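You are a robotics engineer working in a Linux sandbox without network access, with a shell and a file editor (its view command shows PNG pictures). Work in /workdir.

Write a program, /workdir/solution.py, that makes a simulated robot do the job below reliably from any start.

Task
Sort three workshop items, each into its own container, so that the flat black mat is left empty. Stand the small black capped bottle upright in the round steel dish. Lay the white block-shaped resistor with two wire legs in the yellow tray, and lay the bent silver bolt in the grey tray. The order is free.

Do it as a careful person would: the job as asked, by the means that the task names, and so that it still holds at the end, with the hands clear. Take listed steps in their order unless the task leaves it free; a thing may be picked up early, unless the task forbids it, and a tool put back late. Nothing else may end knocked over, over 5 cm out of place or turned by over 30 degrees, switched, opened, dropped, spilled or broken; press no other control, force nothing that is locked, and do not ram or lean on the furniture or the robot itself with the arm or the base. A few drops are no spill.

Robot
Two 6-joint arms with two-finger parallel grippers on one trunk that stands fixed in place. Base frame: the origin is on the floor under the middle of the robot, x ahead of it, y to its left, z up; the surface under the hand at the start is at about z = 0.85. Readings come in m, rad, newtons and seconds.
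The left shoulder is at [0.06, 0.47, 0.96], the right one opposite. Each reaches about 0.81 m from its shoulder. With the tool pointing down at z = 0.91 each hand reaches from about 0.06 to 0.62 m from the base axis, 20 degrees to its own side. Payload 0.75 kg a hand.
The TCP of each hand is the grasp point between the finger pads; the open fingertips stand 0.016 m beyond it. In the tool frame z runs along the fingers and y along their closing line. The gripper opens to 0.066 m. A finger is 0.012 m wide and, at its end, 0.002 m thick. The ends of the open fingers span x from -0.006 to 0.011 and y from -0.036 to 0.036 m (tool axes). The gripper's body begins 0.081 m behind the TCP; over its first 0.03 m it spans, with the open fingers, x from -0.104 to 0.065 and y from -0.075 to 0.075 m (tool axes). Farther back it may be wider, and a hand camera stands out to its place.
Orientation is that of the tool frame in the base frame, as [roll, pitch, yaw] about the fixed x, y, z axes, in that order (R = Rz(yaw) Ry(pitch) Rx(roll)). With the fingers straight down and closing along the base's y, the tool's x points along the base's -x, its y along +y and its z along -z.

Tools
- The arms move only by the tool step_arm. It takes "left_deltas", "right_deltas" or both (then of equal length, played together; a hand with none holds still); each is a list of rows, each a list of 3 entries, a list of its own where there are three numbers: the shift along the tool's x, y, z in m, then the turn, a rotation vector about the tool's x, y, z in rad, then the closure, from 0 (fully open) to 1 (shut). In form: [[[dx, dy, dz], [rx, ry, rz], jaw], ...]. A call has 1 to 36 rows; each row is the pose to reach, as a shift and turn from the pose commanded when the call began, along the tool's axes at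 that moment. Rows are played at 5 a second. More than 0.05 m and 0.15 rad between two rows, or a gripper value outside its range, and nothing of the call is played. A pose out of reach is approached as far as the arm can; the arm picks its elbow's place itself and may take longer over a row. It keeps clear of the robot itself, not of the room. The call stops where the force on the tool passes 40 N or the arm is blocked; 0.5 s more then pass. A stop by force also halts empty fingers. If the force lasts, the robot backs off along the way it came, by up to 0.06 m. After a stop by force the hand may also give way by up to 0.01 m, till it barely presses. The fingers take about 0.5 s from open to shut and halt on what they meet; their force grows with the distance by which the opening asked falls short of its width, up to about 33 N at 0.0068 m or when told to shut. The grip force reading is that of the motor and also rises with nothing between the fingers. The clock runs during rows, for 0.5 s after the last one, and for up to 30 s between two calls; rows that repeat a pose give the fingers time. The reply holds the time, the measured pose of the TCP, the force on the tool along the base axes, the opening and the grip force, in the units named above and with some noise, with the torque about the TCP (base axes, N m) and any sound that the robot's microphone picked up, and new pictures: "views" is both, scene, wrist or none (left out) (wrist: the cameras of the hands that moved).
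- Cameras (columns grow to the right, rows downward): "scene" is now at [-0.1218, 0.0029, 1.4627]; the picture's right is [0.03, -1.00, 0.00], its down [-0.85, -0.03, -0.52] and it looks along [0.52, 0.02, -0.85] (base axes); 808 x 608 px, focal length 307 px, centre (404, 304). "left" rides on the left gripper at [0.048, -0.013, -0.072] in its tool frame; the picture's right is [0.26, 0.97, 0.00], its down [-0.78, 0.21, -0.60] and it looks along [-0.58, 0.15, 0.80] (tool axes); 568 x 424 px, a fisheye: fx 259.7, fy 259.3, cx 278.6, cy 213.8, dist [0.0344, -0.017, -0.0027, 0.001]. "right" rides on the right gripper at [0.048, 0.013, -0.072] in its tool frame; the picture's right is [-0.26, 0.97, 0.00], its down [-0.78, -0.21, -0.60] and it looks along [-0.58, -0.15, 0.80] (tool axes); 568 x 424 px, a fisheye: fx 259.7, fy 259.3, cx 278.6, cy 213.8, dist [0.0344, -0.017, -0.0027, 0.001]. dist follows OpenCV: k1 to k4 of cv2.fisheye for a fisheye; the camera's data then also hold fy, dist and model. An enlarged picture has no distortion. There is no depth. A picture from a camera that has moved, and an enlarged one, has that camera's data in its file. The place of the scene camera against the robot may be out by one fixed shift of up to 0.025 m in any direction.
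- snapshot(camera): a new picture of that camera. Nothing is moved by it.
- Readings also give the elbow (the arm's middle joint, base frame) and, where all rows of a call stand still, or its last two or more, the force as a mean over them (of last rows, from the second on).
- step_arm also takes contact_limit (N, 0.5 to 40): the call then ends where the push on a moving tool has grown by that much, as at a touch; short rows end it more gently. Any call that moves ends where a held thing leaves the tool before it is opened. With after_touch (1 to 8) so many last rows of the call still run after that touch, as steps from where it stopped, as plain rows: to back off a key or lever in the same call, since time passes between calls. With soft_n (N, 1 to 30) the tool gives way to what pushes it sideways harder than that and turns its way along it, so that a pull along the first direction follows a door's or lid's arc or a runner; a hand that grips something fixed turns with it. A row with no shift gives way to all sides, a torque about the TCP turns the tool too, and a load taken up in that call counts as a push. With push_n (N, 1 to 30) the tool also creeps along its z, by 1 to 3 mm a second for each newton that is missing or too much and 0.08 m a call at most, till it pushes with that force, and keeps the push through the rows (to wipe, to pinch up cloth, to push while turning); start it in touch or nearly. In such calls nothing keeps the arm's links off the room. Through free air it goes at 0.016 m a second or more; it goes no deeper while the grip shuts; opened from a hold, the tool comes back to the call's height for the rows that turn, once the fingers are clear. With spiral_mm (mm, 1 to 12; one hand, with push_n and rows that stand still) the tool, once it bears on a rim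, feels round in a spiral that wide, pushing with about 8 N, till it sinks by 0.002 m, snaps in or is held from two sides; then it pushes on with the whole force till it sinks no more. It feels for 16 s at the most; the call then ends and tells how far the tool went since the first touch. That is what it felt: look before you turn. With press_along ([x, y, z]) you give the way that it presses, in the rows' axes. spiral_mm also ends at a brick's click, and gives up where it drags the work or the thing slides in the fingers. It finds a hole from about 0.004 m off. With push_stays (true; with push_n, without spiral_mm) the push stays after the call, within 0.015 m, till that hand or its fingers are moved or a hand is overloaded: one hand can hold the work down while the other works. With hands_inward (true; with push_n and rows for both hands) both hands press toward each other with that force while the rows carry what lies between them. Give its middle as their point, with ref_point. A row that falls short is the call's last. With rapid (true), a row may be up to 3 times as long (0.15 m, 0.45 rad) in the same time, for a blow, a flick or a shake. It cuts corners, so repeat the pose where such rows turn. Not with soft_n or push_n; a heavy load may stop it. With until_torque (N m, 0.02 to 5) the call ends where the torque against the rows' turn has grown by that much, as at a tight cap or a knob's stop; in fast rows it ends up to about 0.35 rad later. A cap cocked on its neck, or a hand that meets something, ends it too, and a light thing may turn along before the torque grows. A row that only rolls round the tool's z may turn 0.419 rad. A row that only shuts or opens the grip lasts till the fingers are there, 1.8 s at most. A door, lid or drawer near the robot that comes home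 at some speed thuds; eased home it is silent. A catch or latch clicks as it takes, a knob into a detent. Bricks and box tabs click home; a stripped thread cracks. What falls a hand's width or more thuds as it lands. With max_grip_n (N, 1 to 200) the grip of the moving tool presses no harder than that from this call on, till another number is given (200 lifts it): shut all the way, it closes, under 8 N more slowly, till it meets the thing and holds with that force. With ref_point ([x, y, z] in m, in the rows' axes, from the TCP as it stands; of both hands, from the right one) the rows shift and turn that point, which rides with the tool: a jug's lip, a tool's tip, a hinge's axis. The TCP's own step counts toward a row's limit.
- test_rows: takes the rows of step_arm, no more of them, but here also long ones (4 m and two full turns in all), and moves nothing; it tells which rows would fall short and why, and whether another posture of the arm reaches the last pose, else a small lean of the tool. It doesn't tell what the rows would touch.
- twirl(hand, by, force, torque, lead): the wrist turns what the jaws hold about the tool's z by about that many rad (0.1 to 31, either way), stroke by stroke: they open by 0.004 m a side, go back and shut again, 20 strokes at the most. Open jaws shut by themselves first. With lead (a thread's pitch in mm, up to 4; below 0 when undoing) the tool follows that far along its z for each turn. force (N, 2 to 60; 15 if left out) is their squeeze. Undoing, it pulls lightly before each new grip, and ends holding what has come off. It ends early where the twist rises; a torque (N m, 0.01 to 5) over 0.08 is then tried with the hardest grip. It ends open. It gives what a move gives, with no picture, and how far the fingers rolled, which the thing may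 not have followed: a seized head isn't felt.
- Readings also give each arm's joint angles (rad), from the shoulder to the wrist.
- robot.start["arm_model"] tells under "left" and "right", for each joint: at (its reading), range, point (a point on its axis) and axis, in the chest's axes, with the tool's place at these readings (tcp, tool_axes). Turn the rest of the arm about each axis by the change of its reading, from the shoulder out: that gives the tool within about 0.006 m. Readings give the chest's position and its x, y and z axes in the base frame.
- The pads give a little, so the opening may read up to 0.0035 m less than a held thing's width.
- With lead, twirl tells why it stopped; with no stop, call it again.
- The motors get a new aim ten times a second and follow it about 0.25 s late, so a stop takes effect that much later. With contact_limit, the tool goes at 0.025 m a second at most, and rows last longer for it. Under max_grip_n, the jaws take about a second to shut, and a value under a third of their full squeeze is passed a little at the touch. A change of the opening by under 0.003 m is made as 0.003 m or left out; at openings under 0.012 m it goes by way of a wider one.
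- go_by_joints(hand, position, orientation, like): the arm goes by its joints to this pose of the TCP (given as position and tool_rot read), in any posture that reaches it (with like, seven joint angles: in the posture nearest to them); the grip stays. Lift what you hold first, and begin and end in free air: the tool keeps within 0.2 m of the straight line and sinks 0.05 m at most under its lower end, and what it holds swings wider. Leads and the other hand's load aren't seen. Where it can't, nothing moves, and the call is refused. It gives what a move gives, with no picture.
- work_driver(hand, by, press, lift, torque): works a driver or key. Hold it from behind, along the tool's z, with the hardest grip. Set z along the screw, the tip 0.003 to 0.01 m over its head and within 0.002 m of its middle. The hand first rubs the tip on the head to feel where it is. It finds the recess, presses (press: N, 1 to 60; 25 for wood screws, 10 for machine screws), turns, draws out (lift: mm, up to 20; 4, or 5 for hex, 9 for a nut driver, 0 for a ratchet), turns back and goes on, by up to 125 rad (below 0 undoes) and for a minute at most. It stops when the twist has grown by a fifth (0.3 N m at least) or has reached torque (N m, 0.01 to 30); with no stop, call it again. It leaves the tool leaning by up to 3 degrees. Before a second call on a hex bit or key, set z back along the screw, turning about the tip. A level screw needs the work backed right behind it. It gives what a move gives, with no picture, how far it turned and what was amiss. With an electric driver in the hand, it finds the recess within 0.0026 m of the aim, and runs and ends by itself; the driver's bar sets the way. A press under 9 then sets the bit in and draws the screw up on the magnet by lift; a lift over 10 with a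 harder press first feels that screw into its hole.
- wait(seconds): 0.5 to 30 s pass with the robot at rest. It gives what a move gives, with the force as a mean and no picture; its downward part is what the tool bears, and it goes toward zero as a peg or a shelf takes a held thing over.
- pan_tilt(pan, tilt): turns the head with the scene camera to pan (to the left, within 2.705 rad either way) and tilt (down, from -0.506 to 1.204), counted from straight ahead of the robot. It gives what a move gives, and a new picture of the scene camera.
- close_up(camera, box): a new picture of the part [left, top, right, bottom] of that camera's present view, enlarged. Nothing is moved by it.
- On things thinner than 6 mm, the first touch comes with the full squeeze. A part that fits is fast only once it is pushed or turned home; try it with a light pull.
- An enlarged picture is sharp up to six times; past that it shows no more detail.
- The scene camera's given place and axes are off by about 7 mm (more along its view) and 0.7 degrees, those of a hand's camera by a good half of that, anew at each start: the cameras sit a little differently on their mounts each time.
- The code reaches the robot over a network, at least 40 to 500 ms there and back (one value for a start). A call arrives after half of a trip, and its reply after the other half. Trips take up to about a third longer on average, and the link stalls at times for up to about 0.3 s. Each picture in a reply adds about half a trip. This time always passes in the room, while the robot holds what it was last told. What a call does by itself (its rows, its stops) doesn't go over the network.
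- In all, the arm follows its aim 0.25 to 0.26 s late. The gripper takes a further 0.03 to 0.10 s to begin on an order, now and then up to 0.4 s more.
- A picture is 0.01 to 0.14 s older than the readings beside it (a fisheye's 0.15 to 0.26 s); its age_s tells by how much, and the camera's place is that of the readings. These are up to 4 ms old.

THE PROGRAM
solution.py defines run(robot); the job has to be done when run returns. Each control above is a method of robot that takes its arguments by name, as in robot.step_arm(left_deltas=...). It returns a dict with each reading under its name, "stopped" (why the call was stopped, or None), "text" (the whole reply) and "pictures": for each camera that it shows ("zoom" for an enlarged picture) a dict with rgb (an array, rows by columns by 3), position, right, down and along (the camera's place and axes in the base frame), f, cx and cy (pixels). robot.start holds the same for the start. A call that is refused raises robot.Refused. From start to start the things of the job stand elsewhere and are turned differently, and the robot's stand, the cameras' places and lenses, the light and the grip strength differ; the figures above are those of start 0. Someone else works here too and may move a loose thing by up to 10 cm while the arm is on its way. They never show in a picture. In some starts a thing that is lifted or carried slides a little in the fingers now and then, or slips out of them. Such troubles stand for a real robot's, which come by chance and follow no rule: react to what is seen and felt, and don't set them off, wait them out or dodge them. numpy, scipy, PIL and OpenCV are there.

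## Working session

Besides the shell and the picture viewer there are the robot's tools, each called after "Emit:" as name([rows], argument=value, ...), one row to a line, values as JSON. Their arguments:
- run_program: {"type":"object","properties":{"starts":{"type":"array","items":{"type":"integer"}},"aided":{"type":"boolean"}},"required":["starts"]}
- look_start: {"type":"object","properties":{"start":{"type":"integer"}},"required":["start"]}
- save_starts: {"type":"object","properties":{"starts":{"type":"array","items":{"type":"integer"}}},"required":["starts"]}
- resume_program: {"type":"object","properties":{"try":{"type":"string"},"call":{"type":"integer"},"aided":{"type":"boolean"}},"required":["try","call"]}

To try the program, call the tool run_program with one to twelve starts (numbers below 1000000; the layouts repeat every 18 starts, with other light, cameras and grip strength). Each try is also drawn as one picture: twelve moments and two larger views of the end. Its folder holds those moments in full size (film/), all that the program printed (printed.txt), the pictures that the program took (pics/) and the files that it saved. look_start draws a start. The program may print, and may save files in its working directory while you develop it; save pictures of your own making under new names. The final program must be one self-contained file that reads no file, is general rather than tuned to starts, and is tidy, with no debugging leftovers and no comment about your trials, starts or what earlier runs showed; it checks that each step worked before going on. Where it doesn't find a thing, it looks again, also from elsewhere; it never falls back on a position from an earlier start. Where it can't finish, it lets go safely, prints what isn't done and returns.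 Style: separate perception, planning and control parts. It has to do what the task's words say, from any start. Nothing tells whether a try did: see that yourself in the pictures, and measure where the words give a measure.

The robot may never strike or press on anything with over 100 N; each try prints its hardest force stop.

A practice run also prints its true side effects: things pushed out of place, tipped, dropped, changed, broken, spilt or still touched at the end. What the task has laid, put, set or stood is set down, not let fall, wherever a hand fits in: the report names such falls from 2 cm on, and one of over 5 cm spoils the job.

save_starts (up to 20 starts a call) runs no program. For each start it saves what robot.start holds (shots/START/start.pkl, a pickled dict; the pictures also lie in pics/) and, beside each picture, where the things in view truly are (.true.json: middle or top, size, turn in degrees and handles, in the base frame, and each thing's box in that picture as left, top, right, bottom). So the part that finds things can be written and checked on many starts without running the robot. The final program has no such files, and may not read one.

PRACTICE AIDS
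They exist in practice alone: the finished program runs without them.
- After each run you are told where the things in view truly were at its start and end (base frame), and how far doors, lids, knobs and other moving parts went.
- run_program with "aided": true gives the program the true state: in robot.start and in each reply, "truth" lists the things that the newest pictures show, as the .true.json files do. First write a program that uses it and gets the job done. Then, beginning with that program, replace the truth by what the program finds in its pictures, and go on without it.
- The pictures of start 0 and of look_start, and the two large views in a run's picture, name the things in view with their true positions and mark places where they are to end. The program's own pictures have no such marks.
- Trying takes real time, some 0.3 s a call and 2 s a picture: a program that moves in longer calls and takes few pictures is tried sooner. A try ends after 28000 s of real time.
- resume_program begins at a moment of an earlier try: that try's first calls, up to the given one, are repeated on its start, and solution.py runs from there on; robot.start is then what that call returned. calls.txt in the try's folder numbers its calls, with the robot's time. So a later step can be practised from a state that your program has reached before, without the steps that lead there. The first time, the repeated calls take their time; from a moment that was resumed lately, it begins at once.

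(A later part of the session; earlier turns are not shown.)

```bash
cd /workdir; cat src/p3_calib.py src/p4_map.py src/p5_scene.py
```

```text
# ---------------------------------------------------------------------------------------------------
# Perception: where the cameras truly are
# ---------------------------------------------------------------------------------------------------

def refit(view, points, pixels, directions, prior, spread):
    """Moves the camera till the points meet their pixels, each along its direction (scaled by 1 / noise).

    spread is how far the camera may lie from the prior pose: a shift and a turn. Returns the moved view
    and the points' misses in units of their noise.
    """
    unit = np.repeat(spread, 3)

    def misses(step):
        return np.sum((view.at(prior.nudged(step * unit)).project(points) - pixels) * directions, axis=1)

    def cost(step):
        miss = misses(step)
        return np.r_[np.sign(miss) * 2 * np.sqrt(np.log1p(miss ** 2 / 4)), step]

    start = np.r_[view.pose.p - prior.p, turn_vector(view.pose.R @ prior.R.T)] / unit
    step = least_squares(cost, start + 1e-3, diff_step=1e-3, max_nfev=40).x
    return view.at(prior.nudged(step * unit)), np.abs(misses(step))


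def find_edges(view, edges, reach):
    """Points along straight edges, the pixels where the picture brightens most across them, and the normals.

    An edge is its two ends and a point on its dark side.
    """
    found = []
    red = cv2.GaussianBlur(view.rgb[..., 0].astype(np.float32), (0, 0), 0.7)
    across, along = np.arange(-reach, reach + 0.5, 0.5), np.arange(-2, 3)
    for start, end, dark in edges:
        points = start + np.linspace(0.08, 0.92, 20)[:, None] * (end - start)
        pixels = view.project(points)
        tangent = view.project(points + 0.01 * (end - start)) - pixels
        tangent /= np.linalg.norm(tangent, axis=1, keepdims=True)
        normal = tangent[:, ::-1] * [1, -1]
        normal *= np.sign(np.sum((pixels - view.project(dark)) * normal))
        probes = (pixels[:, None, None] + across[:, None, None] * normal[:, None, None]
                  + along[:, None] * tangent[:, None, None])
        profile = cv2.remap(red, probes.reshape(len(points), -1, 2).astype(np.float32), None, cv2.INTER_LINEAR,
                            borderMode=cv2.BORDER_REPLICATE).reshape(probes.shape[:3]).mean(2)
        rise = np.gradient(profile, axis=1)
        darkness = ramp(np.maximum.accumulate(profile, axis=1), 255, 60)
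        rows, best = np.arange(len(points)), (rise * darkness)[:, 1:-1].argmax(1) + 1
        best = np.clip(best + np.array([rise[rows, np.clip(best + k, 0, len(across) - 1)]
                                        for k in range(-2, 3)]).argmax(0) - 2, 1, len(across) - 2)
        offset = across[best] + 0.5 * peak_offset(*(rise[rows, best + k] for k in (-1, 0, 1)))
        clear = rise[rows, best] > 2.5
        found.append((points[clear], (pixels + offset[:, None] * normal)[clear], normal[clear]))
    return [np.vstack(column) for column in zip(*found)]


def fit_to_edges(view, edges, spread, reach):
    """The view with its camera moved so that known edges fall into place, and the share of them that do."""
    prior = view.pose
    for search, noise in ((reach, reach / 4), (reach / 2, 1.0), (3, 0.4)):
        points, pixels, normals = find_edges(view, edges, search)
        view, misses = refit(view, points, pixels, normals / noise, prior, spread)
    return view, np.sum(misses < 2.5) / (20 * len(edges))


def true_head_view(view, mat):
    """Corrects the head camera's height and tilt by the known size of the mat."""
    edges, half = [], MAT_SIZE / 2 - [MAT_EDGE_ROUNDING, 0, 0]
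    for outward in np.array([[1, 0, 0], [0, 1, 0], [-1, 0, 0], [0, -1, 0]]):
        middle, along = outward * half, np.cross(UP, outward) * half
        if (view.pose.p - mat.apply(middle)) @ mat.R @ outward < 0:
            middle = middle + MAT_SIZE * UP
        edges.append(mat.apply([middle - along, middle + along, middle - 0.02 * outward]))
    fitted, share = fit_to_edges(view, edges, (0.03, 0.025), 14)
    if share < 0.5:
        return view
    twist = yawed(turn_vector(view.pose.R @ fitted.pose.R.T)[2])
    return view.at(Pose(np.r_[view.pose.p[:2], fitted.pose.p[2]], twist @ fitted.pose.R))


def finger_edges(opening):
    """The straight edges near the two fingertips, in the tool frame."""
    edges = []
    for side in (-1, 1):
        front, back, back_root, outer, outer_root = (np.array(
            [[8.64, -0.11, 16], [-1.21, -0.11, 16], [-11.13, 2.62, -12], [8.64, 1.86, 16], [12.68, 10.61, -4]]
        ) / 1000 + [0, opening / 2, 0]) * [1, side, 1]
        dark = (front + back + back_root + outer_root) / 4
        edges += [(front, back, dark), (back, back_root, dark), (outer, outer_root, dark)]
    return edges


def fit_mount(view, opening):
    """Where a hand camera sits on its tool, from a view of the fingers placed in the tool frame; or None."""
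    edges = finger_edges(opening)
    points = np.vstack([np.linspace(start, end, 10)[1:-1] for start, end, _ in edges])
    normals = []
    for start, end, dark in map(view.project, map(np.array, edges)):
        normal = (end - start)[::-1] * [1, -1] / length(end - start)
        normals += [normal * np.sign((start - dark) @ normal)] * 8
    shifts = np.array(list(itertools.product(np.linspace(-0.009, 0.009, 19), repeat=3)))
    pixels = view.project(points - shifts[:, None])
    darkness = ramp(cv2.GaussianBlur(view.rgb.max(2).astype(np.float32), (0, 0), 1.5), 150, 70)
    inner, outer = (cv2.remap(darkness, (pixels + step * np.array(normals)).astype(np.float32), None,
                              cv2.INTER_LINEAR, borderMode=cv2.BORDER_REPLICATE) for step in (-4, 4))
    rough = view.at(view.pose.shifted(shifts[(inner - outer).mean(1).argmax()]))
    fitted, share = fit_to_edges(rough, edges, (0.004, 0.006), 10)
    return fitted.pose if share > 0.65 else None


def without_gripper(view, opening):
    """A hand camera's view, placed in the tool frame, less the fingers and the corners that they come from."""
    other = copy.copy(view)
    other.clear = view.clear.copy()
    rows, columns = view.clear.shape
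    for finger, column in zip(finger_parts(opening), (0, columns)):
        pixels = np.vstack([view.project(finger[finger[:, 2] > -0.062]), [column, rows]])
        outline = cv2.convexHull(np.rint(pixels).astype(np.int32))
        cv2.fillConvexPoly(other.clear, outline, 0)
        cv2.polylines(other.clear, [outline], True, 0, 5)
    return other


def grain(view, grid):
    """The wood's pattern on the grid with even contrast, zero off the wood, and the mask of the wood."""
    rgb, clear = view.from_above(grid)
    mask = cv2.morphologyEx(wood(rgb, 0.17).astype(np.float32), cv2.MORPH_CLOSE, np.ones((3, 3)))
    mask = cv2.erode(mask * clear, np.ones((5, 5)))

    def smooth(values, sigma):
        return (cv2.GaussianBlur(values * mask, (0, 0), sigma)
                / np.maximum(cv2.GaussianBlur(mask, (0, 0), sigma), 1e-3))

    shade = np.log(np.maximum(rgb @ np.float32([1, 2, -1.5]), 0) + 30)    # less blue: less glare
    detail = smooth(shade, 0.9) - smooth(shade, 4)
    return mask * detail / np.sqrt(smooth(detail ** 2, 8) + 1e-4), mask


class BenchMap:
    """The bench top as the head camera sees it; places other views by their wood grain."""

    def __init__(self, view):
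        self.view = view

    def _correlations(self, view, pitch, reach):
        """Patches of wood: their places as the view has them, and how well they match the map when shifted."""
        half, shifts = 16, round(reach / pitch)
        foot = view.pose.p + 0.04 * view.pose.R[:, 2]
        span = np.clip(1.8 * (view.pose.p[2] - BENCH_Z), 0.2, 0.32)
        grid = Grid(foot, span, pitch, BENCH_Z)
        seen, mask = grain(view, grid)
        known, known_mask = grain(self.view, Grid(foot, (grid.count // 2 + shifts - 0.5) * pitch, pitch, BENCH_Z))
        places, scores = [], []
        for row, column in itertools.product(*(range(half, count - half, 20) for count in grid.count)):
            patch = np.s_[row - half:row + half + 1, column - half:column + half + 1]
            window = np.s_[row - half:row + half + 1 + 2 * shifts, column - half:column + half + 1 + 2 * shifts]
            if mask[patch].mean() > 0.6 and known_mask[window].mean() > 0.4:
                places.append(grid.to_world((column, row)))
                scores.append(cv2.matchTemplate(known[window], seen[patch], cv2.TM_CCORR)
                              / (np.sum(seen[patch] ** 2) + 0.2 * seen[patch].size))
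        return np.array(places), np.array(scores)

    def _search(self, view, spread):
        """Among poses that fit the best matches of a few patches, the one that suits all patches best."""
        pitch = np.clip(0.009 * (view.pose.p[2] - BENCH_Z), 0.0012, 0.002)
        places, scores = self._correlations(view, pitch, 0.042)
        if len(places) < 8:
            return view
        count, middle, unit = len(places), scores.shape[1] // 2, np.repeat(spread, 3)
        rays = (places - view.pose.p) @ view.pose.R
        slopes = np.stack([view.at(moved := view.pose.nudged(1e-3 * step)).onto_plane(moved.apply(rays), BENCH_Z)
                           - places for step in np.diag(unit)], -1)[:, :2] / (1e-3 * pitch)
        peaks = np.array(np.unravel_index(scores.reshape(count, -1).argmax(1), scores.shape[1:])).T - middle
        chance = np.maximum(scores.max((1, 2)), 0.01) ** 3
        chosen = np.random.default_rng(0).choice(count, (4000, 3), p=chance / chance.sum())
        system, wanted = slopes[chosen].reshape(-1, 6, 6), peaks[chosen].reshape(-1, 6, 1)
        steps = np.linalg.solve(system.transpose(0, 2, 1) @ system + np.eye(6),
                                system.transpose(0, 2, 1) @ wanted)[..., 0]
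        cells = np.rint(np.einsum("pij,hj->ihp", slopes, steps)).astype(int) + middle + 1
        tolerant = np.pad([grow(score, 1) for score in scores], ((0, 0), (1, 1), (1, 1)))
        support = tolerant[(np.arange(count), *np.clip(cells, 0, 2 * middle + 2))].sum(1)
        return view.at(view.pose.nudged(steps[np.argmax(support - 0.1 * np.sum(steps ** 2, 1))] * unit))

    def _polish(self, view, prior, spread, pitch, reach):
        """Fits the pose to the patches' best matches; also gives the share of the patches that agree with it."""
        points, pixels, directions = [], [], []
        places, scores = self._correlations(view, pitch, reach)
        for place, score in zip(places, scores):
            row, column = np.unravel_index(score.argmax(), score.shape)
            if score.max() < 0.3 or min(row, column) == 0 or max(row, column) == len(score) - 1:
                continue
            near = score[row - 1:row + 2, column - 1:column + 2]
            mixed = (near[2, 2] + near[0, 0] - near[0, 2] - near[2, 0]) / 4
            bends, axes = np.linalg.eigh(-np.array([[np.diff(near[:, 1], 2)[0], mixed],
                                                    [mixed, np.diff(near[1], 2)[0]]]))
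            if bends[0] < 0.004:
                continue
            slope = np.array([near[2, 1] - near[0, 1], near[1, 2] - near[1, 0]]) / 2
            shift = np.array([row, column]) - len(score) // 2 + np.clip(axes @ (slope @ axes / bends), -1, 1)
            pixel = view.project(place)
            to_cells = np.linalg.inv((view.project(place + pitch * np.eye(3)[:2]) - pixel).T)
            for bend, axis in zip(bends, axes.T):
                points.append(place + np.r_[shift * pitch, 0])
                pixels.append(pixel)
                directions.append(axis @ to_cells * min(3.0, 8 * np.sqrt(bend)))
        if len(points) < 12:
            return view, 0
        view, misses = refit(view, np.array(points), np.array(pixels), np.array(directions), prior, spread)
        return view, np.sum(misses.reshape(-1, 2).max(1) < 2) / np.clip(len(places), 16, 70)

    def place(self, view, spread):
        """The view with its camera where it truly is, or None; spread tells how far off it may be."""
        prior = view.pose
        view = self._search(view, spread)
        for pitch, reach in ((0.0016, 0.008), (0.0011, 0.004)):
            view, agreeing = self._polish(view, prior, spread, pitch, reach)
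        return view if agreeing > 0.42 else None


# ---------------------------------------------------------------------------------------------------
# Perception: what lies where
# ---------------------------------------------------------------------------------------------------

WORK_CENTRE, WORK_HALF = np.array([0.39, 0.02, BENCH_Z]), np.array([0.24, 0.54])


def inside(part, points):
    """How far the points lie inside the convex part's outline as seen from above; below 0 outside."""
    walls = ConvexHull(part[:, :2]).equations
    return -(np.atleast_2d(points)[:, :2] @ walls[:, :2].T + walls[:, 2]).max(1)


def follow(view, sighting):
    """The thing found again near its last known place, or None."""
    return surest([sharpen(view, sighting)])


def has_moved(view, last):
    """Whether a view from above a container's last known place shows it gone from there."""
    in_place = match_near(view, last).score
    best = surest(candidates(view, last.shape, last.pose.p, 0.1, count=1))
    return in_place < 0.2 or bool(best and best.score > in_place + 0.2 and best.pose.distance(last.pose) > 0.012)


def shows_well(view, sighting):
    """Whether the camera is high enough above the thing for its outline to be matched."""
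    return view.pose.p[2] - sighting.pose.p[2] > 1.75 * sighting.shape.height


class Scene:
    """The mat, the containers and the items, as they were last seen."""

    def __init__(self, view):
        self.first = self.view = view
        self.seen = dict.fromkeys((*HOLDERS, *ITEMS))
        self.witnessed = {}    # what a hand camera has seen from close by
        self.doubts = []       # items, each with a place where a hand camera has not found it
        self.handled = set()   # items that may have fallen over
        self.update(view)
        self.first = view.without(self.parts_of(ITEMS), 4)

    def update(self, view):
        """Takes in a new picture from the head camera."""
        self.view, before = view, dict(self.seen)
        for thing, last in before.items():
            again = last and follow(self.unobstructed(view, thing), last)
            self.seen[thing] = again if again and again.score > 0.85 * last.score else None
        for thing, last in before.items():
            found = self.seen[thing] or self._find(thing)
            covered = thing in HOLDERS and last and (not found or found.score < 0.75 * last.score)
            self.seen[thing] = last if covered else found

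    def _find(self, thing):
        sightings = self._search(thing, self.view, WORK_CENTRE, WORK_HALF)
        if known := self.witnessed.get(thing):
            sightings.append(replace(known, score=known.shape.sure + match_near(self.view, known).score))
        return surest(sightings)

    def spot(self, thing, view, centre, half):
        """Looks for the thing in a hand camera's view; the head's picture helps to tell look-alikes apart."""
        sightings = [sighting for sighting in self._search(thing, view, centre, half) if sighting.certainty >= 1]
        return max(sightings, key=lambda sighting: sighting.score + match_near(self.view, sighting).score, default=None)

    def _search(self, thing, view, centre, half):
        """Sightings within half of the centre. An item may rest on the mat, in any container or on the bench."""
        if thing in HOLDERS:
            return candidates(view, thing.shape, centre, half)
        view, sightings = self.unobstructed(view, thing), []
        shapes = [shape for shape in thing.shapes if thing in self.handled or not shape.fallen]
        for holder in (*filter(self.seen.get, HOLDERS), None):
            middle, reach = (self.seen[holder].pose.p, holder.shape.radius) if holder else (centre, half)
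            low = np.maximum(centre[:2] - half, middle[:2] - reach)
            high = np.minimum(centre[:2] + half, middle[:2] + reach)
            if np.all(low < high):
                place = np.r_[(low + high) / 2, holder.floor_z if holder else BENCH_Z]
                shown = view if holder else self._bare_bench(view)
                sightings += [self._discounted(thing, sighting, holder) for shape in shapes
                              for sighting in candidates(shown, shape, place, (high - low) / 2)
                              if self.holder_at(sighting.pose.p) is holder]
        return sightings

    def _bare_bench(self, view):
        """The view less the mat and the containers; the head's also less all that is as in its first picture."""
        view = view.without(self.parts_of(HOLDERS))
        if view.pose is self.view.pose:
            changed = cv2.GaussianBlur(cv2.absdiff(view.rgb, self.first.rgb), (0, 0), 1.5).max(-1) > 20
            view.clear &= grow(changed.astype(np.uint8), 20)
        return view

    def _discounted(self, item, sighting, holder):
        """Unless it is as at the start, only what is new counts; a place counts less each time it was empty."""
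        score = sighting.score
        if holder is not MAT or sighting.shape.fallen:
            score -= match_near(self.unobstructed(self.first, item), sighting).score
        misses = sum(other is item and length(place - sighting.pose.p) < 0.015 for other, place in self.doubts)
        return replace(sighting, score=score * 0.7 ** misses)

    def witness(self, thing, sighting):
        self.seen[thing] = self.witnessed[thing] = sighting

    def forget(self, thing):
        self.seen[thing] = self.witnessed[thing] = None
        self.handled.add(thing)

    def doubt(self, item):
        self.doubts.append((item, self.seen[item].pose.p))
        self.forget(item)

    def unobstructed(self, view, thing):
        """For an item: the view less the other items and the walls of the containers that are deeper than it."""
        if thing in HOLDERS:
            return view
        view = view.without(self.parts_except(thing), 4)
        for holder in filter(self.seen.get, CONTAINERS):
            seen = self.seen[holder]
            if holder.shape.height > thing.shapes[0].height:
                floor = view.covered_by([self.floor(holder)]) & view.covered_by([seen.pose.apply(holder.mouth)])
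                view.clear &= ~grow(view.covered_by(seen.parts) & ~floor, 2)
        return view

    def floor(self, holder):
        return self.seen[holder].pose.apply(holder.floor)

    def holder_at(self, point):
        """The container or mat under the point; None on the bare bench."""
        return next((holder for holder in filter(self.seen.get, HOLDERS) if inside(self.floor(holder), point) > 0), None)

    def is_bench(self, points):
        """Whether the head camera sees wood at most of the points."""
        return wood(self.view.sample(self.view.rgb, points[None])).mean() > 0.8

    def is_home(self, item):
        sighting = self.seen[item]
        return bool(sighting and self.holder_at(sighting.pose.p) is item.home and not sighting.shape.fallen
                    and inside(self.floor(item.home), np.vstack(sighting.parts)).min() > -0.003)

    def parts_of(self, things):
        return [part for thing in things if self.seen[thing] for part in self.seen[thing].parts]

    def parts_except(self, item):
        return self.parts_of(other for other in ITEMS if other is not item)

    def strange(self):
        """The mask of what else the head camera sees: all but wood on the bench, dark parts in the yellow tray."""
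        view = self.view
        rgb = cv2.GaussianBlur(view.rgb, (0, 0), 1).astype(np.float32)
        mask = ~wood(rgb) & (view.covered_by(self.parts_of(HOLDERS), 4) == 0) & (view.clear > 0)
        if tray := self.seen[YELLOW_TRAY]:
            mouth, floor = (view.covered_by([tray.pose.apply(part)]) > 0 for part in (TRAY_MOUTH, TRAY_FLOOR))
            dark = mouth & (rgb[..., 0] < np.where(floor, 0.72, 0.45) * np.median(rgb[mouth & floor, 0]))
            mask |= cv2.morphologyEx(dark.astype(np.uint8), cv2.MORPH_CLOSE, disc(3)) > 0
        return mask & (view.covered_by(self.parts_of(ITEMS), 4) == 0)


class Terrain:
    """The heights of all that stands on the bench besides one item, for keeping clear of it."""

    def __init__(self, scene, item):
        self.grid = Grid(WORK_CENTRE, WORK_HALF + 0.1, 0.002, BENCH_Z)
        self.known = np.full(self.grid.count, BENCH_Z, np.float32)
        for holder in filter(scene.seen.get, HOLDERS):
            self._fill(*scene.seen[holder].parts)
            for level in np.linspace(holder.mouth, holder.floor, 5) if holder in CONTAINERS else ():
                self._fill(scene.seen[holder].pose.apply(level))
        for part in scene.parts_except(item):
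            self._fill(part)
        heights = self.known + self._clutter(scene)
        self.widened = np.dstack([heights, *(grow(heights, cells) for cells in (1, 2, 3, 4, 7))])

    def _fill(self, part):
        outline = cv2.convexHull(np.rint(self.grid.to_pixels(part) * 16).astype(np.int32))
        cv2.fillConvexPoly(self.known, outline, float(part[:, 2].max()), shift=4)

    def _clutter(self, scene):
        """How tall anything unknown may be at each place, by what it hides from the head camera."""
        strange, points, step = scene.strange().astype(np.float32), self.grid.points(), 0.002
        points[..., 2] = self.known
        solid, height = np.ones(self.grid.count, bool), np.zeros(self.grid.count, np.float32)
        for rise in np.arange(step, 0.06, step):
            solid &= scene.view.sample(strange, points + rise * UP) > 0.5
            height += step * solid
        return height

    def _gaps(self, points):
        """How far the points stay above all things, as these are widened more and more."""
        cells = np.clip(np.rint(self.grid.to_pixels(points))[:, ::-1].astype(int), 0, self.grid.count - 1)
        return np.min(points[:, 2:] - self.widened[tuple(cells.T)], axis=0)

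    def clearance(self, points):
        """How far the points stay above everything that is within a finger's width of them."""
        return self._gaps(points)[-1]

    def crowding(self, points):
        """The cost of the points coming near anything that is higher than they are."""
        depths = np.maximum(-self._gaps(points) - 0.0005, 0)
        return (depths[0] / 0.003) ** 2 + ramp(depths[1:-1], 0, 0.004) @ [1.2, 0.6, 0.3, 0.15]
```

```bash
cd /workdir; cat src/p6_plan.py src/p7_ctl.py
```

```text
# ---------------------------------------------------------------------------------------------------
# Planning
# ---------------------------------------------------------------------------------------------------

EASY_SPAN, LONGEST_SPAN = 0.555, 0.578    # from the shoulder to the wrist
HOVER = 0.02
RELAY_COST, COST_LIMIT = 2.5, 45.0


class Linkage:
    """An arm's geometry. Joints: waist, upper arm from upright, elbow bend, forearm roll, wrist pitch and roll."""
    LOWEST = np.array([-2.9, -1.5, 0.4, -2.9, 0.3, -2.85])
    HIGHEST = np.array([2.9, 1.3, 2.8, 2.9, 2.08, 2.85])

    def __init__(self, model, chest):
        shoulder, elbow, wrist = np.array(model["point"])[[1, 3, 5]]
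        self.shoulder = shoulder + chest
        self.upper, self.fore, self.hand = length(elbow - shoulder), length(wrist - elbow), length(model["tcp"] - wrist)

    def wrist(self, pose):
        return pose.p - self.hand * pose.R[:, 2] - self.shoulder

    def pose(self, joints):
        upper = yawed(joints[0]) @ pitched(joints[1])
        fore = upper @ pitched(joints[2])
        tool = fore @ Rotation.from_euler("ZYZ", joints[3:]).as_matrix()
        return Pose(self.shoulder + self.upper * upper[:, 2] + self.fore * fore[:, 2] + self.hand * tool[:, 2], tool)

    def joints(self, pose):
        wrist = self.wrist(pose)
        bend = np.arccos(np.clip((wrist @ wrist - self.upper ** 2 - self.fore ** 2) / (2 * self.upper * self.fore), -1, 1))
        waist = np.arctan2(wrist[1], wrist[0])
        lift = (np.arctan2(length(wrist[:2]), wrist[2])
                - np.arctan2(self.fore * np.sin(bend), self.upper + self.fore * np.cos(bend)))
        rest = (yawed(waist) @ pitched(lift + bend)).T @ pose.R
        return np.r_[waist, lift, bend, Rotation.from_matrix(rest).as_euler("ZYZ")]

    def within(self, span, pose):
        """The pose, drawn toward the shoulder if the wrist lies farther from it than the span."""
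        wrist = self.wrist(pose)
        room = np.sqrt(max(span ** 2 - wrist[2] ** 2, 0))
        return pose.shifted(np.r_[wrist[:2] * min(room / length(wrist[:2]) - 1, 0), 0])

    def strain(self, pose):
        """The cost of holding the tool like this; infinite out of reach."""
        span = length(self.wrist(pose))
        if span > LONGEST_SPAN:
            return np.inf
        joints = self.joints(pose)
        if np.any(joints < self.LOWEST) or np.any(joints > self.HIGHEST):
            return np.inf
        return (max(span - EASY_SPAN, 0) / 0.02) ** 2 + 0.25 * (joints[5] / 2.5) ** 4


@dataclass
class Grasp:
    hand: str
    item: Item
    seen: Sighting
    tool: Pose             # in the frame of the thing as it is seen
    opening: float         # of the fingers as they come down around it
    shape: Shape           # of the thing once it has been set down
    cost: float

    def hold(self):
        """The tool in the frame of that shape."""
        return self.shape.proper @ self.seen.shape.proper.inverse() @ self.tool

    @property
    def slack(self):
        """How far the thing can slide down in the fingers before it is out of them."""
        return self.shape.height - self.hold.apply(FINGERTIP)[2]

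    @property
    def headroom(self):
        """How high the thing is carried over others: room for it to slide, but no long way to fall."""
        return min(self.slack + 0.01, 0.038)

    @property
    def release_gap(self):
        """How far above the floor the thing is let go, so that the fingertips don't drag the container along."""
        return max(0.006 - self.hold.apply(FINGERTIP)[2], 0.002)


@dataclass
class Target:
    holder: Holder         # None for a stop on the bench, from where the thing is taken in another grasp
    shape: Shape
    pose: Pose
    cost: float


@dataclass
class Move:
    grasp: Grasp
    target: Target
    cost: float


class Planner:
    """Chooses how to move one item, weighing reach, lean of the tool and room for the fingers."""

    def __init__(self, linkages, scene, item):
        self.linkages, self.scene, self.item = linkages, scene, item
        self.terrain = Terrain(scene, item)

    def next_move(self, relay_cost):
        """The move to the item's container or, if two moves cost less, to a stop on the way; or None."""
        seen = self.scene.seen[self.item]
        outcomes = self._outcomes(seen.shape)
        grasps, homes = self._grasps(seen), self._home_targets(outcomes[0])
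        best = self._cheapest(grasps, homes, COST_LIMIT)
        limit = best.cost if best else COST_LIMIT
        for pose in self._stops(outcomes[-1]) if limit > relay_cost else ():
            first = self._cheapest(grasps, [Target(None, outcomes[-1], pose, relay_cost)], limit)
            second = first and self._cheapest(self._grasps(Sighting(outcomes[-1], pose, 0.0)), homes,
                                              limit - first.cost)
            if second:
                best, limit = first, first.cost + second.cost
        return best

    def _outcomes(self, shape):
        """The shapes in which the item can be set down: a fallen one is stood up or laid flat."""
        return self.item.shapes[:2] if shape.fallen else (shape,)

    def _cheapest(self, grasps, targets, limit):
        best = None
        for grasp, target in itertools.product(grasps, targets):
            if grasp.shape is target.shape and grasp.cost + target.cost < limit:
                rise = (target.holder.depth if target.holder else 0) + grasp.headroom
                cost = grasp.cost + target.cost + self._tool_cost(grasp.hand, target.pose @ grasp.hold,
                                                                  release_opening(self.item), rise)
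                if cost < limit:
                    best, limit = Move(grasp, target, cost), cost
        return best

    def _tool_cost(self, hand, tool, opening, rise):
        strain = sum(self.linkages[hand].strain(tool.raised(height)) for height in (0, rise)) / 2
        if strain == np.inf:
            return strain
        lean = np.arccos(np.clip(-tool.R[2, 2], -1, 1))
        swept = gripper_points(*np.linspace(self.item.width, opening, 4))
        return strain + (lean / 0.6) ** 2 + self.terrain.crowding(tool.apply(swept))

    def _grasps(self, seen):
        """All grasps within reach, the cheapest first."""
        grasps = []
        for (tool, opening, cost), hand in itertools.product(holds(self.item, seen.shape), self.linkages):
            cost += self._tool_cost(hand, seen.pose @ tool, opening, seen.shape.height + HOVER - lowest(tool, opening))
            if cost < COST_LIMIT:
                grasps += [Grasp(hand, self.item, seen, tool, opening, shape, cost)
                           for shape in self._outcomes(seen.shape)]
        return sorted(grasps, key=lambda grasp: grasp.cost)

    def _home_targets(self, shape):
        """Places in the item's container, near its middle and along its length."""
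        holder = self.item.home
        middle = self.scene.seen[holder].pose.raised(holder.floor_z - BENCH_Z)
        if not shape.period:
            return [Target(holder, shape, Pose.flat(*middle.p, yaw), 0.0) for yaw in np.arange(24) * np.pi / 12]
        targets, shifts = [], np.arange(-3, 4) * 0.003
        for flip in (0, np.pi):
            options = []
            for x, y, yaw in itertools.product(shifts, shifts, np.arange(-2, 3) * 0.1):
                pose = middle @ Pose.flat(x, y, 0, flip + yaw)
                cost = (x * x + y * y) / 0.012 ** 2 + (yaw / 0.3) ** 2 + self.terrain.crowding(pose.apply(shape.points))
                options.append(Target(holder, shape, pose, cost))
            targets += sorted(options, key=lambda target: target.cost)[:16]
        return targets

    def _stops(self, shape):
        """Poses on a few free spots of the bench, handy for the arms nearest to the item and to its container."""
        ends = [self.scene.seen[thing].pose.p for thing in (self.item, self.item.home)]
        shoulders = [min((linkage.shoulder for linkage in self.linkages.values()), key=lambda at: length(at - end))
                     for end in ends]
        room = np.vstack([cylinder(share * (shape.radius + 0.005), 0, 0) for share in np.linspace(0, 1, 6)])

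        def awkwardness(place):
            return sum((length((place - shoulder)[:2]) - 0.45) ** 2 + 0.05 * length(place - end) ** 2
                       for shoulder, end in zip(shoulders, ends))

        def is_free(place):
            toward_edge = place - [1.5 * shape.height, 0, 0]
            return (self.terrain.clearance(place + room) > -0.005
                    and self.scene.is_bench(place + room) and self.scene.is_bench(toward_edge + room))

        spots, places = [], Grid(WORK_CENTRE, WORK_HALF - 0.05, 0.01, BENCH_Z).points().reshape(-1, 3)
        for place in sorted(places, key=awkwardness):
            if len(spots) < 3 and all(length(place - spot) > 0.05 for spot in spots) and is_free(place):
                spots.append(place)
        return [Pose.flat(*spot, yaw) for spot in spots for yaw in np.arange(12) * np.pi / 6]

    def route(self, hand, start, goal, points, margin):
        """Tool poses from start to goal that keep the points (in the tool frame) above all in between."""
        poses = straight_route(self.linkages[hand], start, goal)
        needed = np.array([pose.p[2] + max(margin - self.terrain.clearance(pose.apply(points)), 0)
                           for pose in poses])
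        heights = np.minimum(np.maximum.accumulate(needed), np.maximum.accumulate(needed[::-1])[::-1])
        return [start, *(pose.raised(height - pose.p[2]) for pose, height in zip(poses, heights)), goal]


def lowest(tool, opening):
    """The height of the fingers' lowest point."""
    return tool.apply(np.vstack(finger_parts(opening)))[:, 2].min()


@functools.cache
def holds(item, shape):
    """The ways of taking a thing: the tool in its frame, the opening and the cost."""
    found = []
    openings = ((item.opening, 0.0), ((item.opening + item.width) / 2, 1.5))
    cants = (0, -0.8, 0.8, -1.6, 1.6) if shape.cant else (0,)
    for site, flip, cant, pitch, (opening, cost) in itertools.product(
            shape.sites, (0, np.pi), cants, np.radians(np.arange(-60, 61, 6)), openings):
        axes = site.R @ yawed(flip) @ turn([cant * shape.cant, 0, 0]) @ pitched(pitch) @ TOOL_DOWN
        tool = Pose(site.p - axes @ (FINGERTIP - shape.bite * UP), axes)
        tool = tool.raised(max(min(site.p[2], 0.003) - lowest(tool, opening), 0))
        x, y, _ = (tool.inverse().apply(shape.points) - FINGERTIP).T
        hidden = np.mean((x < 0) & (np.abs(y) > item.width))
        found.append((tool, opening, cost + cant ** 2 + 2 * hidden))
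    return found


def release_opening(item):
    return 1.25 * item.width + 0.004


def straight_route(linkage, start, goal):
    """Tool poses along the straight line, turning as the wrist's joints allow."""
    first, last = linkage.joints(start), linkage.joints(goal)
    count = 2 + int(max(start.distance(goal) / 0.015, np.abs(last - first).max() / 0.1))
    return [Pose(start.p + share * (goal.p - start.p), linkage.pose(first + share * (last - first)).R)
            for share in np.linspace(0, 1, count)]


# ---------------------------------------------------------------------------------------------------
# Control
# ---------------------------------------------------------------------------------------------------

SIDES = {"left": 1, "right": -1}
SAFE_Z = 0.98


class Friction:
    """How far each joint's command has to lead the joint before it moves, backward and forward."""

    def __init__(self, linkage):
        self.linkage = linkage
        self.learned = np.zeros((2, 6))

    def lead(self, joints, forward):
        lever = length(self.linkage.wrist(self.linkage.pose(joints))[:2]) - 0.45
        usual = np.array([[-2.3, -37 - 81 * lever, -14, -1.5, -3, -3], [2.3, -5.5 - 41 * lever, -0.5, 1.5, 3, 3]])
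        return (usual / 1000 + self.learned)[forward.astype(int), np.arange(6)]

    def learn(self, joints, forward, moved, lead):
        """Takes in the lead at which the joints that were to move have come to rest."""
        surprise = np.clip(lead - self.lead(joints, forward), -0.012, 0.012) * moved
        self.learned += np.where([~forward, forward], 0.9, 0.4) * surprise


class Arm:
    """One arm with its gripper. Poses are true ones; the readings are off by a bias that pictures reveal."""

    def __init__(self, robot, hand):
        self.robot, self.hand = robot, hand
        self.linkage = Linkage(robot.start["arm_model"][hand], robot.start["chest position"])
        self.friction = Friction(self.linkage)
        self.bias = Pose.flat(0, 0, 0)
        self._read(robot.start)
        self.command, self.asked_opening = self.reading, self.opening

    def _read(self, reply):
        self.reply = reply
        self.reading = Pose(np.array(reply[self.hand + "_position"]),
                            Rotation.from_euler("xyz", reply[self.hand + "_tool_rot"]).as_matrix())
        self.opening = reply[self.hand + "_opening"]
        self.lift = reply.get(self.hand + "_mean force", reply[self.hand + "_wrist_force"])[2]

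    @property
    def pose(self):
        return Pose(self.reading.p + self.bias.p, self.bias.R @ self.reading.R)

    def is_at(self, pose):
        self.bias = Pose(pose.p - self.reading.p, pose.R @ self.reading.R.T)

    def _as_read(self, pose):
        return self.linkage.within(LONGEST_SPAN + 0.01, Pose(pose.p - self.bias.p, self.bias.R.T @ pose.R))

    def _play(self, commands):
        """Plays commanded poses as rows; tells whether all of them were played."""
        jaw = float(np.clip(1 - self.asked_opening / FULL_OPENING, 0, 1))
        steps = [self.command.inverse() @ command for command in commands]
        rows = [[step.p.tolist(), turn_vector(step.R).tolist(), jaw] for step in steps]
        try:
            self._read(self.robot.step_arm(**{self.hand + "_deltas": rows}))
        except self.robot.Refused as refusal:
            print(f"The {self.hand} arm did not move: {refusal}")
            return False
        cut_short = bool(self.reply["stopped"]) or "is now the measured" in self.reply["text"]
        self.command = self.reading if cut_short else commands[-1]
        return not cut_short

    def _schedule(self, poses, pace):
        """Joint angles for each row along the poses, starting and ending gently."""
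        corners = np.array([self.linkage.joints(pose) for pose in (self.reading, *map(self._as_read, poses))])
        corners[1:] = np.clip(corners[1:], Linkage.LOWEST - 0.1, Linkage.HIGHEST + 0.1)
        ends = [self.linkage.pose(joints) for joints in corners]
        way = np.cumsum([0] + [max(a.distance(b) / pace, a.angle(b) / 0.1, 1e-6) for a, b in itertools.pairwise(ends)])
        count = int(np.ceil(way[-1])) + (2 if way[-1] > 1 else 0)
        speeds = np.minimum(np.minimum(np.arange(count) + 1, count - np.arange(count)) / 3, 1)
        marks = np.cumsum(np.r_[0, speeds]) / speeds.sum() * way[-1]
        return np.array([np.interp(marks, way, column) for column in corners.T]).T

    def move(self, *poses, pace=0.022, learn=True):
        """Goes through the poses, each joint led by what its friction takes; tells whether it got to the end."""
        path = self._schedule(poses, pace)
        lead = self.linkage.joints(self.command) - path[0]
        anchor, forward, moved, commands = path[0].copy(), np.zeros(6, bool), np.zeros(6, bool), []
        for joints in path[1:]:
            going = np.abs(joints - anchor) > 0.0012
            forward = np.where(going, joints > anchor, forward)
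            anchor, moved = np.where(going, joints, anchor), moved | going
            lead = np.where(moved, self.friction.lead(joints, forward), lead)
            commands.append(self.linkage.pose(joints + lead))
        commands += commands[-1:] * 2
        while commands:
            batch, commands = (commands, []) if len(commands) <= 30 else (commands[:26], commands[26:])
            if not self._play(batch):
                return False
        if learn:
            joints = self.linkage.joints(self.reading)
            self.friction.learn(joints, forward, moved, self.linkage.joints(self.command) - joints)
        return True

    def lower(self, height):
        """Creeps straight down till the tool is at the height or touches something; tells whether it touched."""
        free, aim, stops = min(max(self.lift, 4.0), 8.0), self.pose.p[2], 0
        while (left := self.pose.p[2] - height) > 0.0005:
            aim = min(aim, self.pose.p[2]) - min(0.7 * left + 0.0003, 0.003)
            stops += not self.move(self.pose.raised(aim - self.pose.p[2]), pace=0.003, learn=False)
            lag = self.pose.p[2] - aim
            if stops > 1 or lag > 0.008 or self.lift > free + 5 and lag > min(left, 0.0035):
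                return True
        return False

    def set_opening(self, opening):
        self.asked_opening = opening
        self._play([self.command] * 4)

    def park(self):
        """Goes up and out to the side, where it hides nothing of the bench from the head camera."""
        rest = Pose(np.array([0.27, 0.52 * SIDES[self.hand], 1.1]), TOOL_DOWN)
        for _ in range(4):
            if self._rise() and self.move(*straight_route(self.linkage, self.pose, rest), pace=0.028):
                break
        self._anchor()

    def _rise(self):
        rise = SAFE_Z - self.pose.p[2]
        return rise < 0.01 or self.move(self.pose.raised(rise / 2),
                                        self.linkage.within(EASY_SPAN, self.pose.raised(rise)), pace=0.012)

    def _anchor(self):
        """Makes sure of the commanded pose, which is not among the readings."""
        pose = self.reading
        orientation = Rotation.from_matrix(pose.R).as_euler("xyz").tolist()
        try:
            self._read(self.robot.go_by_joints(hand=self.hand, position=pose.p.tolist(), orientation=orientation))
            self.command = pose
        except self.robot.Refused as refusal:
            print(f"The {self.hand} arm stays as it is: {refusal}")


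class HandCamera:
    """Takes pictures with an arm's camera and corrects the arm's pose by them."""

    def __init__(self, arm, bench):
        self.arm, self.bench, self.mount = arm, bench, None
        self.on_map = False    # whether the last picture could be matched to the map

    def calibrate(self):
        """Finds where the camera sits on the tool, from a picture of the fingers over the bench."""
        arm = self.arm
        for x, y in ((0.27, 0.44), (0.24, 0.38), (0.3, 0.5), (0.3, 0.3), (0.22, 0.2)):
            arm.move(Pose(np.array([x, y * SIDES[arm.hand], 1.0]), TOOL_DOWN))
            view = View(arm.robot.close_up(camera=arm.hand, box=[150, 90, 410, 285])["pictures"]["zoom"])
            self.mount = fit_mount(view.at(arm.reading.inverse() @ view.pose), arm.opening)
            if self.mount:
                self.look()
                return
        raise Trouble(f"the {arm.hand} camera doesn't make out its fingers")

    def look(self):
        arm = self.arm
        view = View(arm.robot.snapshot(camera=arm.hand)["pictures"][arm.hand]).at(self.mount)
        view = without_gripper(view, arm.opening)
        placed = self.bench.place(view.at(arm.pose @ self.mount), (0.02, 0.07))
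        self.on_map = placed is not None
        if placed:
            arm.is_at(placed.pose @ self.mount.inverse())
        return view.at(arm.pose @ self.mount)


class HeadCamera:
    """Takes sharp, wide pictures of the bench, always from the same place."""

    def __init__(self, robot):
        self.robot, self.pose = robot, None
        self.whole = View(robot.pan_tilt(pan=0.0, tilt=0.9)["pictures"]["scene"])

    def look(self):
        half = np.array([0.37, 0.2775]) * self.whole.focal
        middles = self.whole.project(WORK_CENTRE - [0.03, 0, 0]) + np.outer([-0.5, 0, 0.5], [self.whole.focal[0], 0])
        boxes = np.rint(np.c_[middles - half, middles + half]).astype(int).tolist()
        view = stitch([View(self.robot.close_up(camera="scene", box=box)["pictures"]["zoom"]) for box in boxes])
        if self.pose is None:
            mat = surest(candidates(view, MAT.shape, WORK_CENTRE, WORK_HALF))
            self.pose = true_head_view(view, mat.pose).pose if mat else view.pose
        return view.at(self.pose)
```

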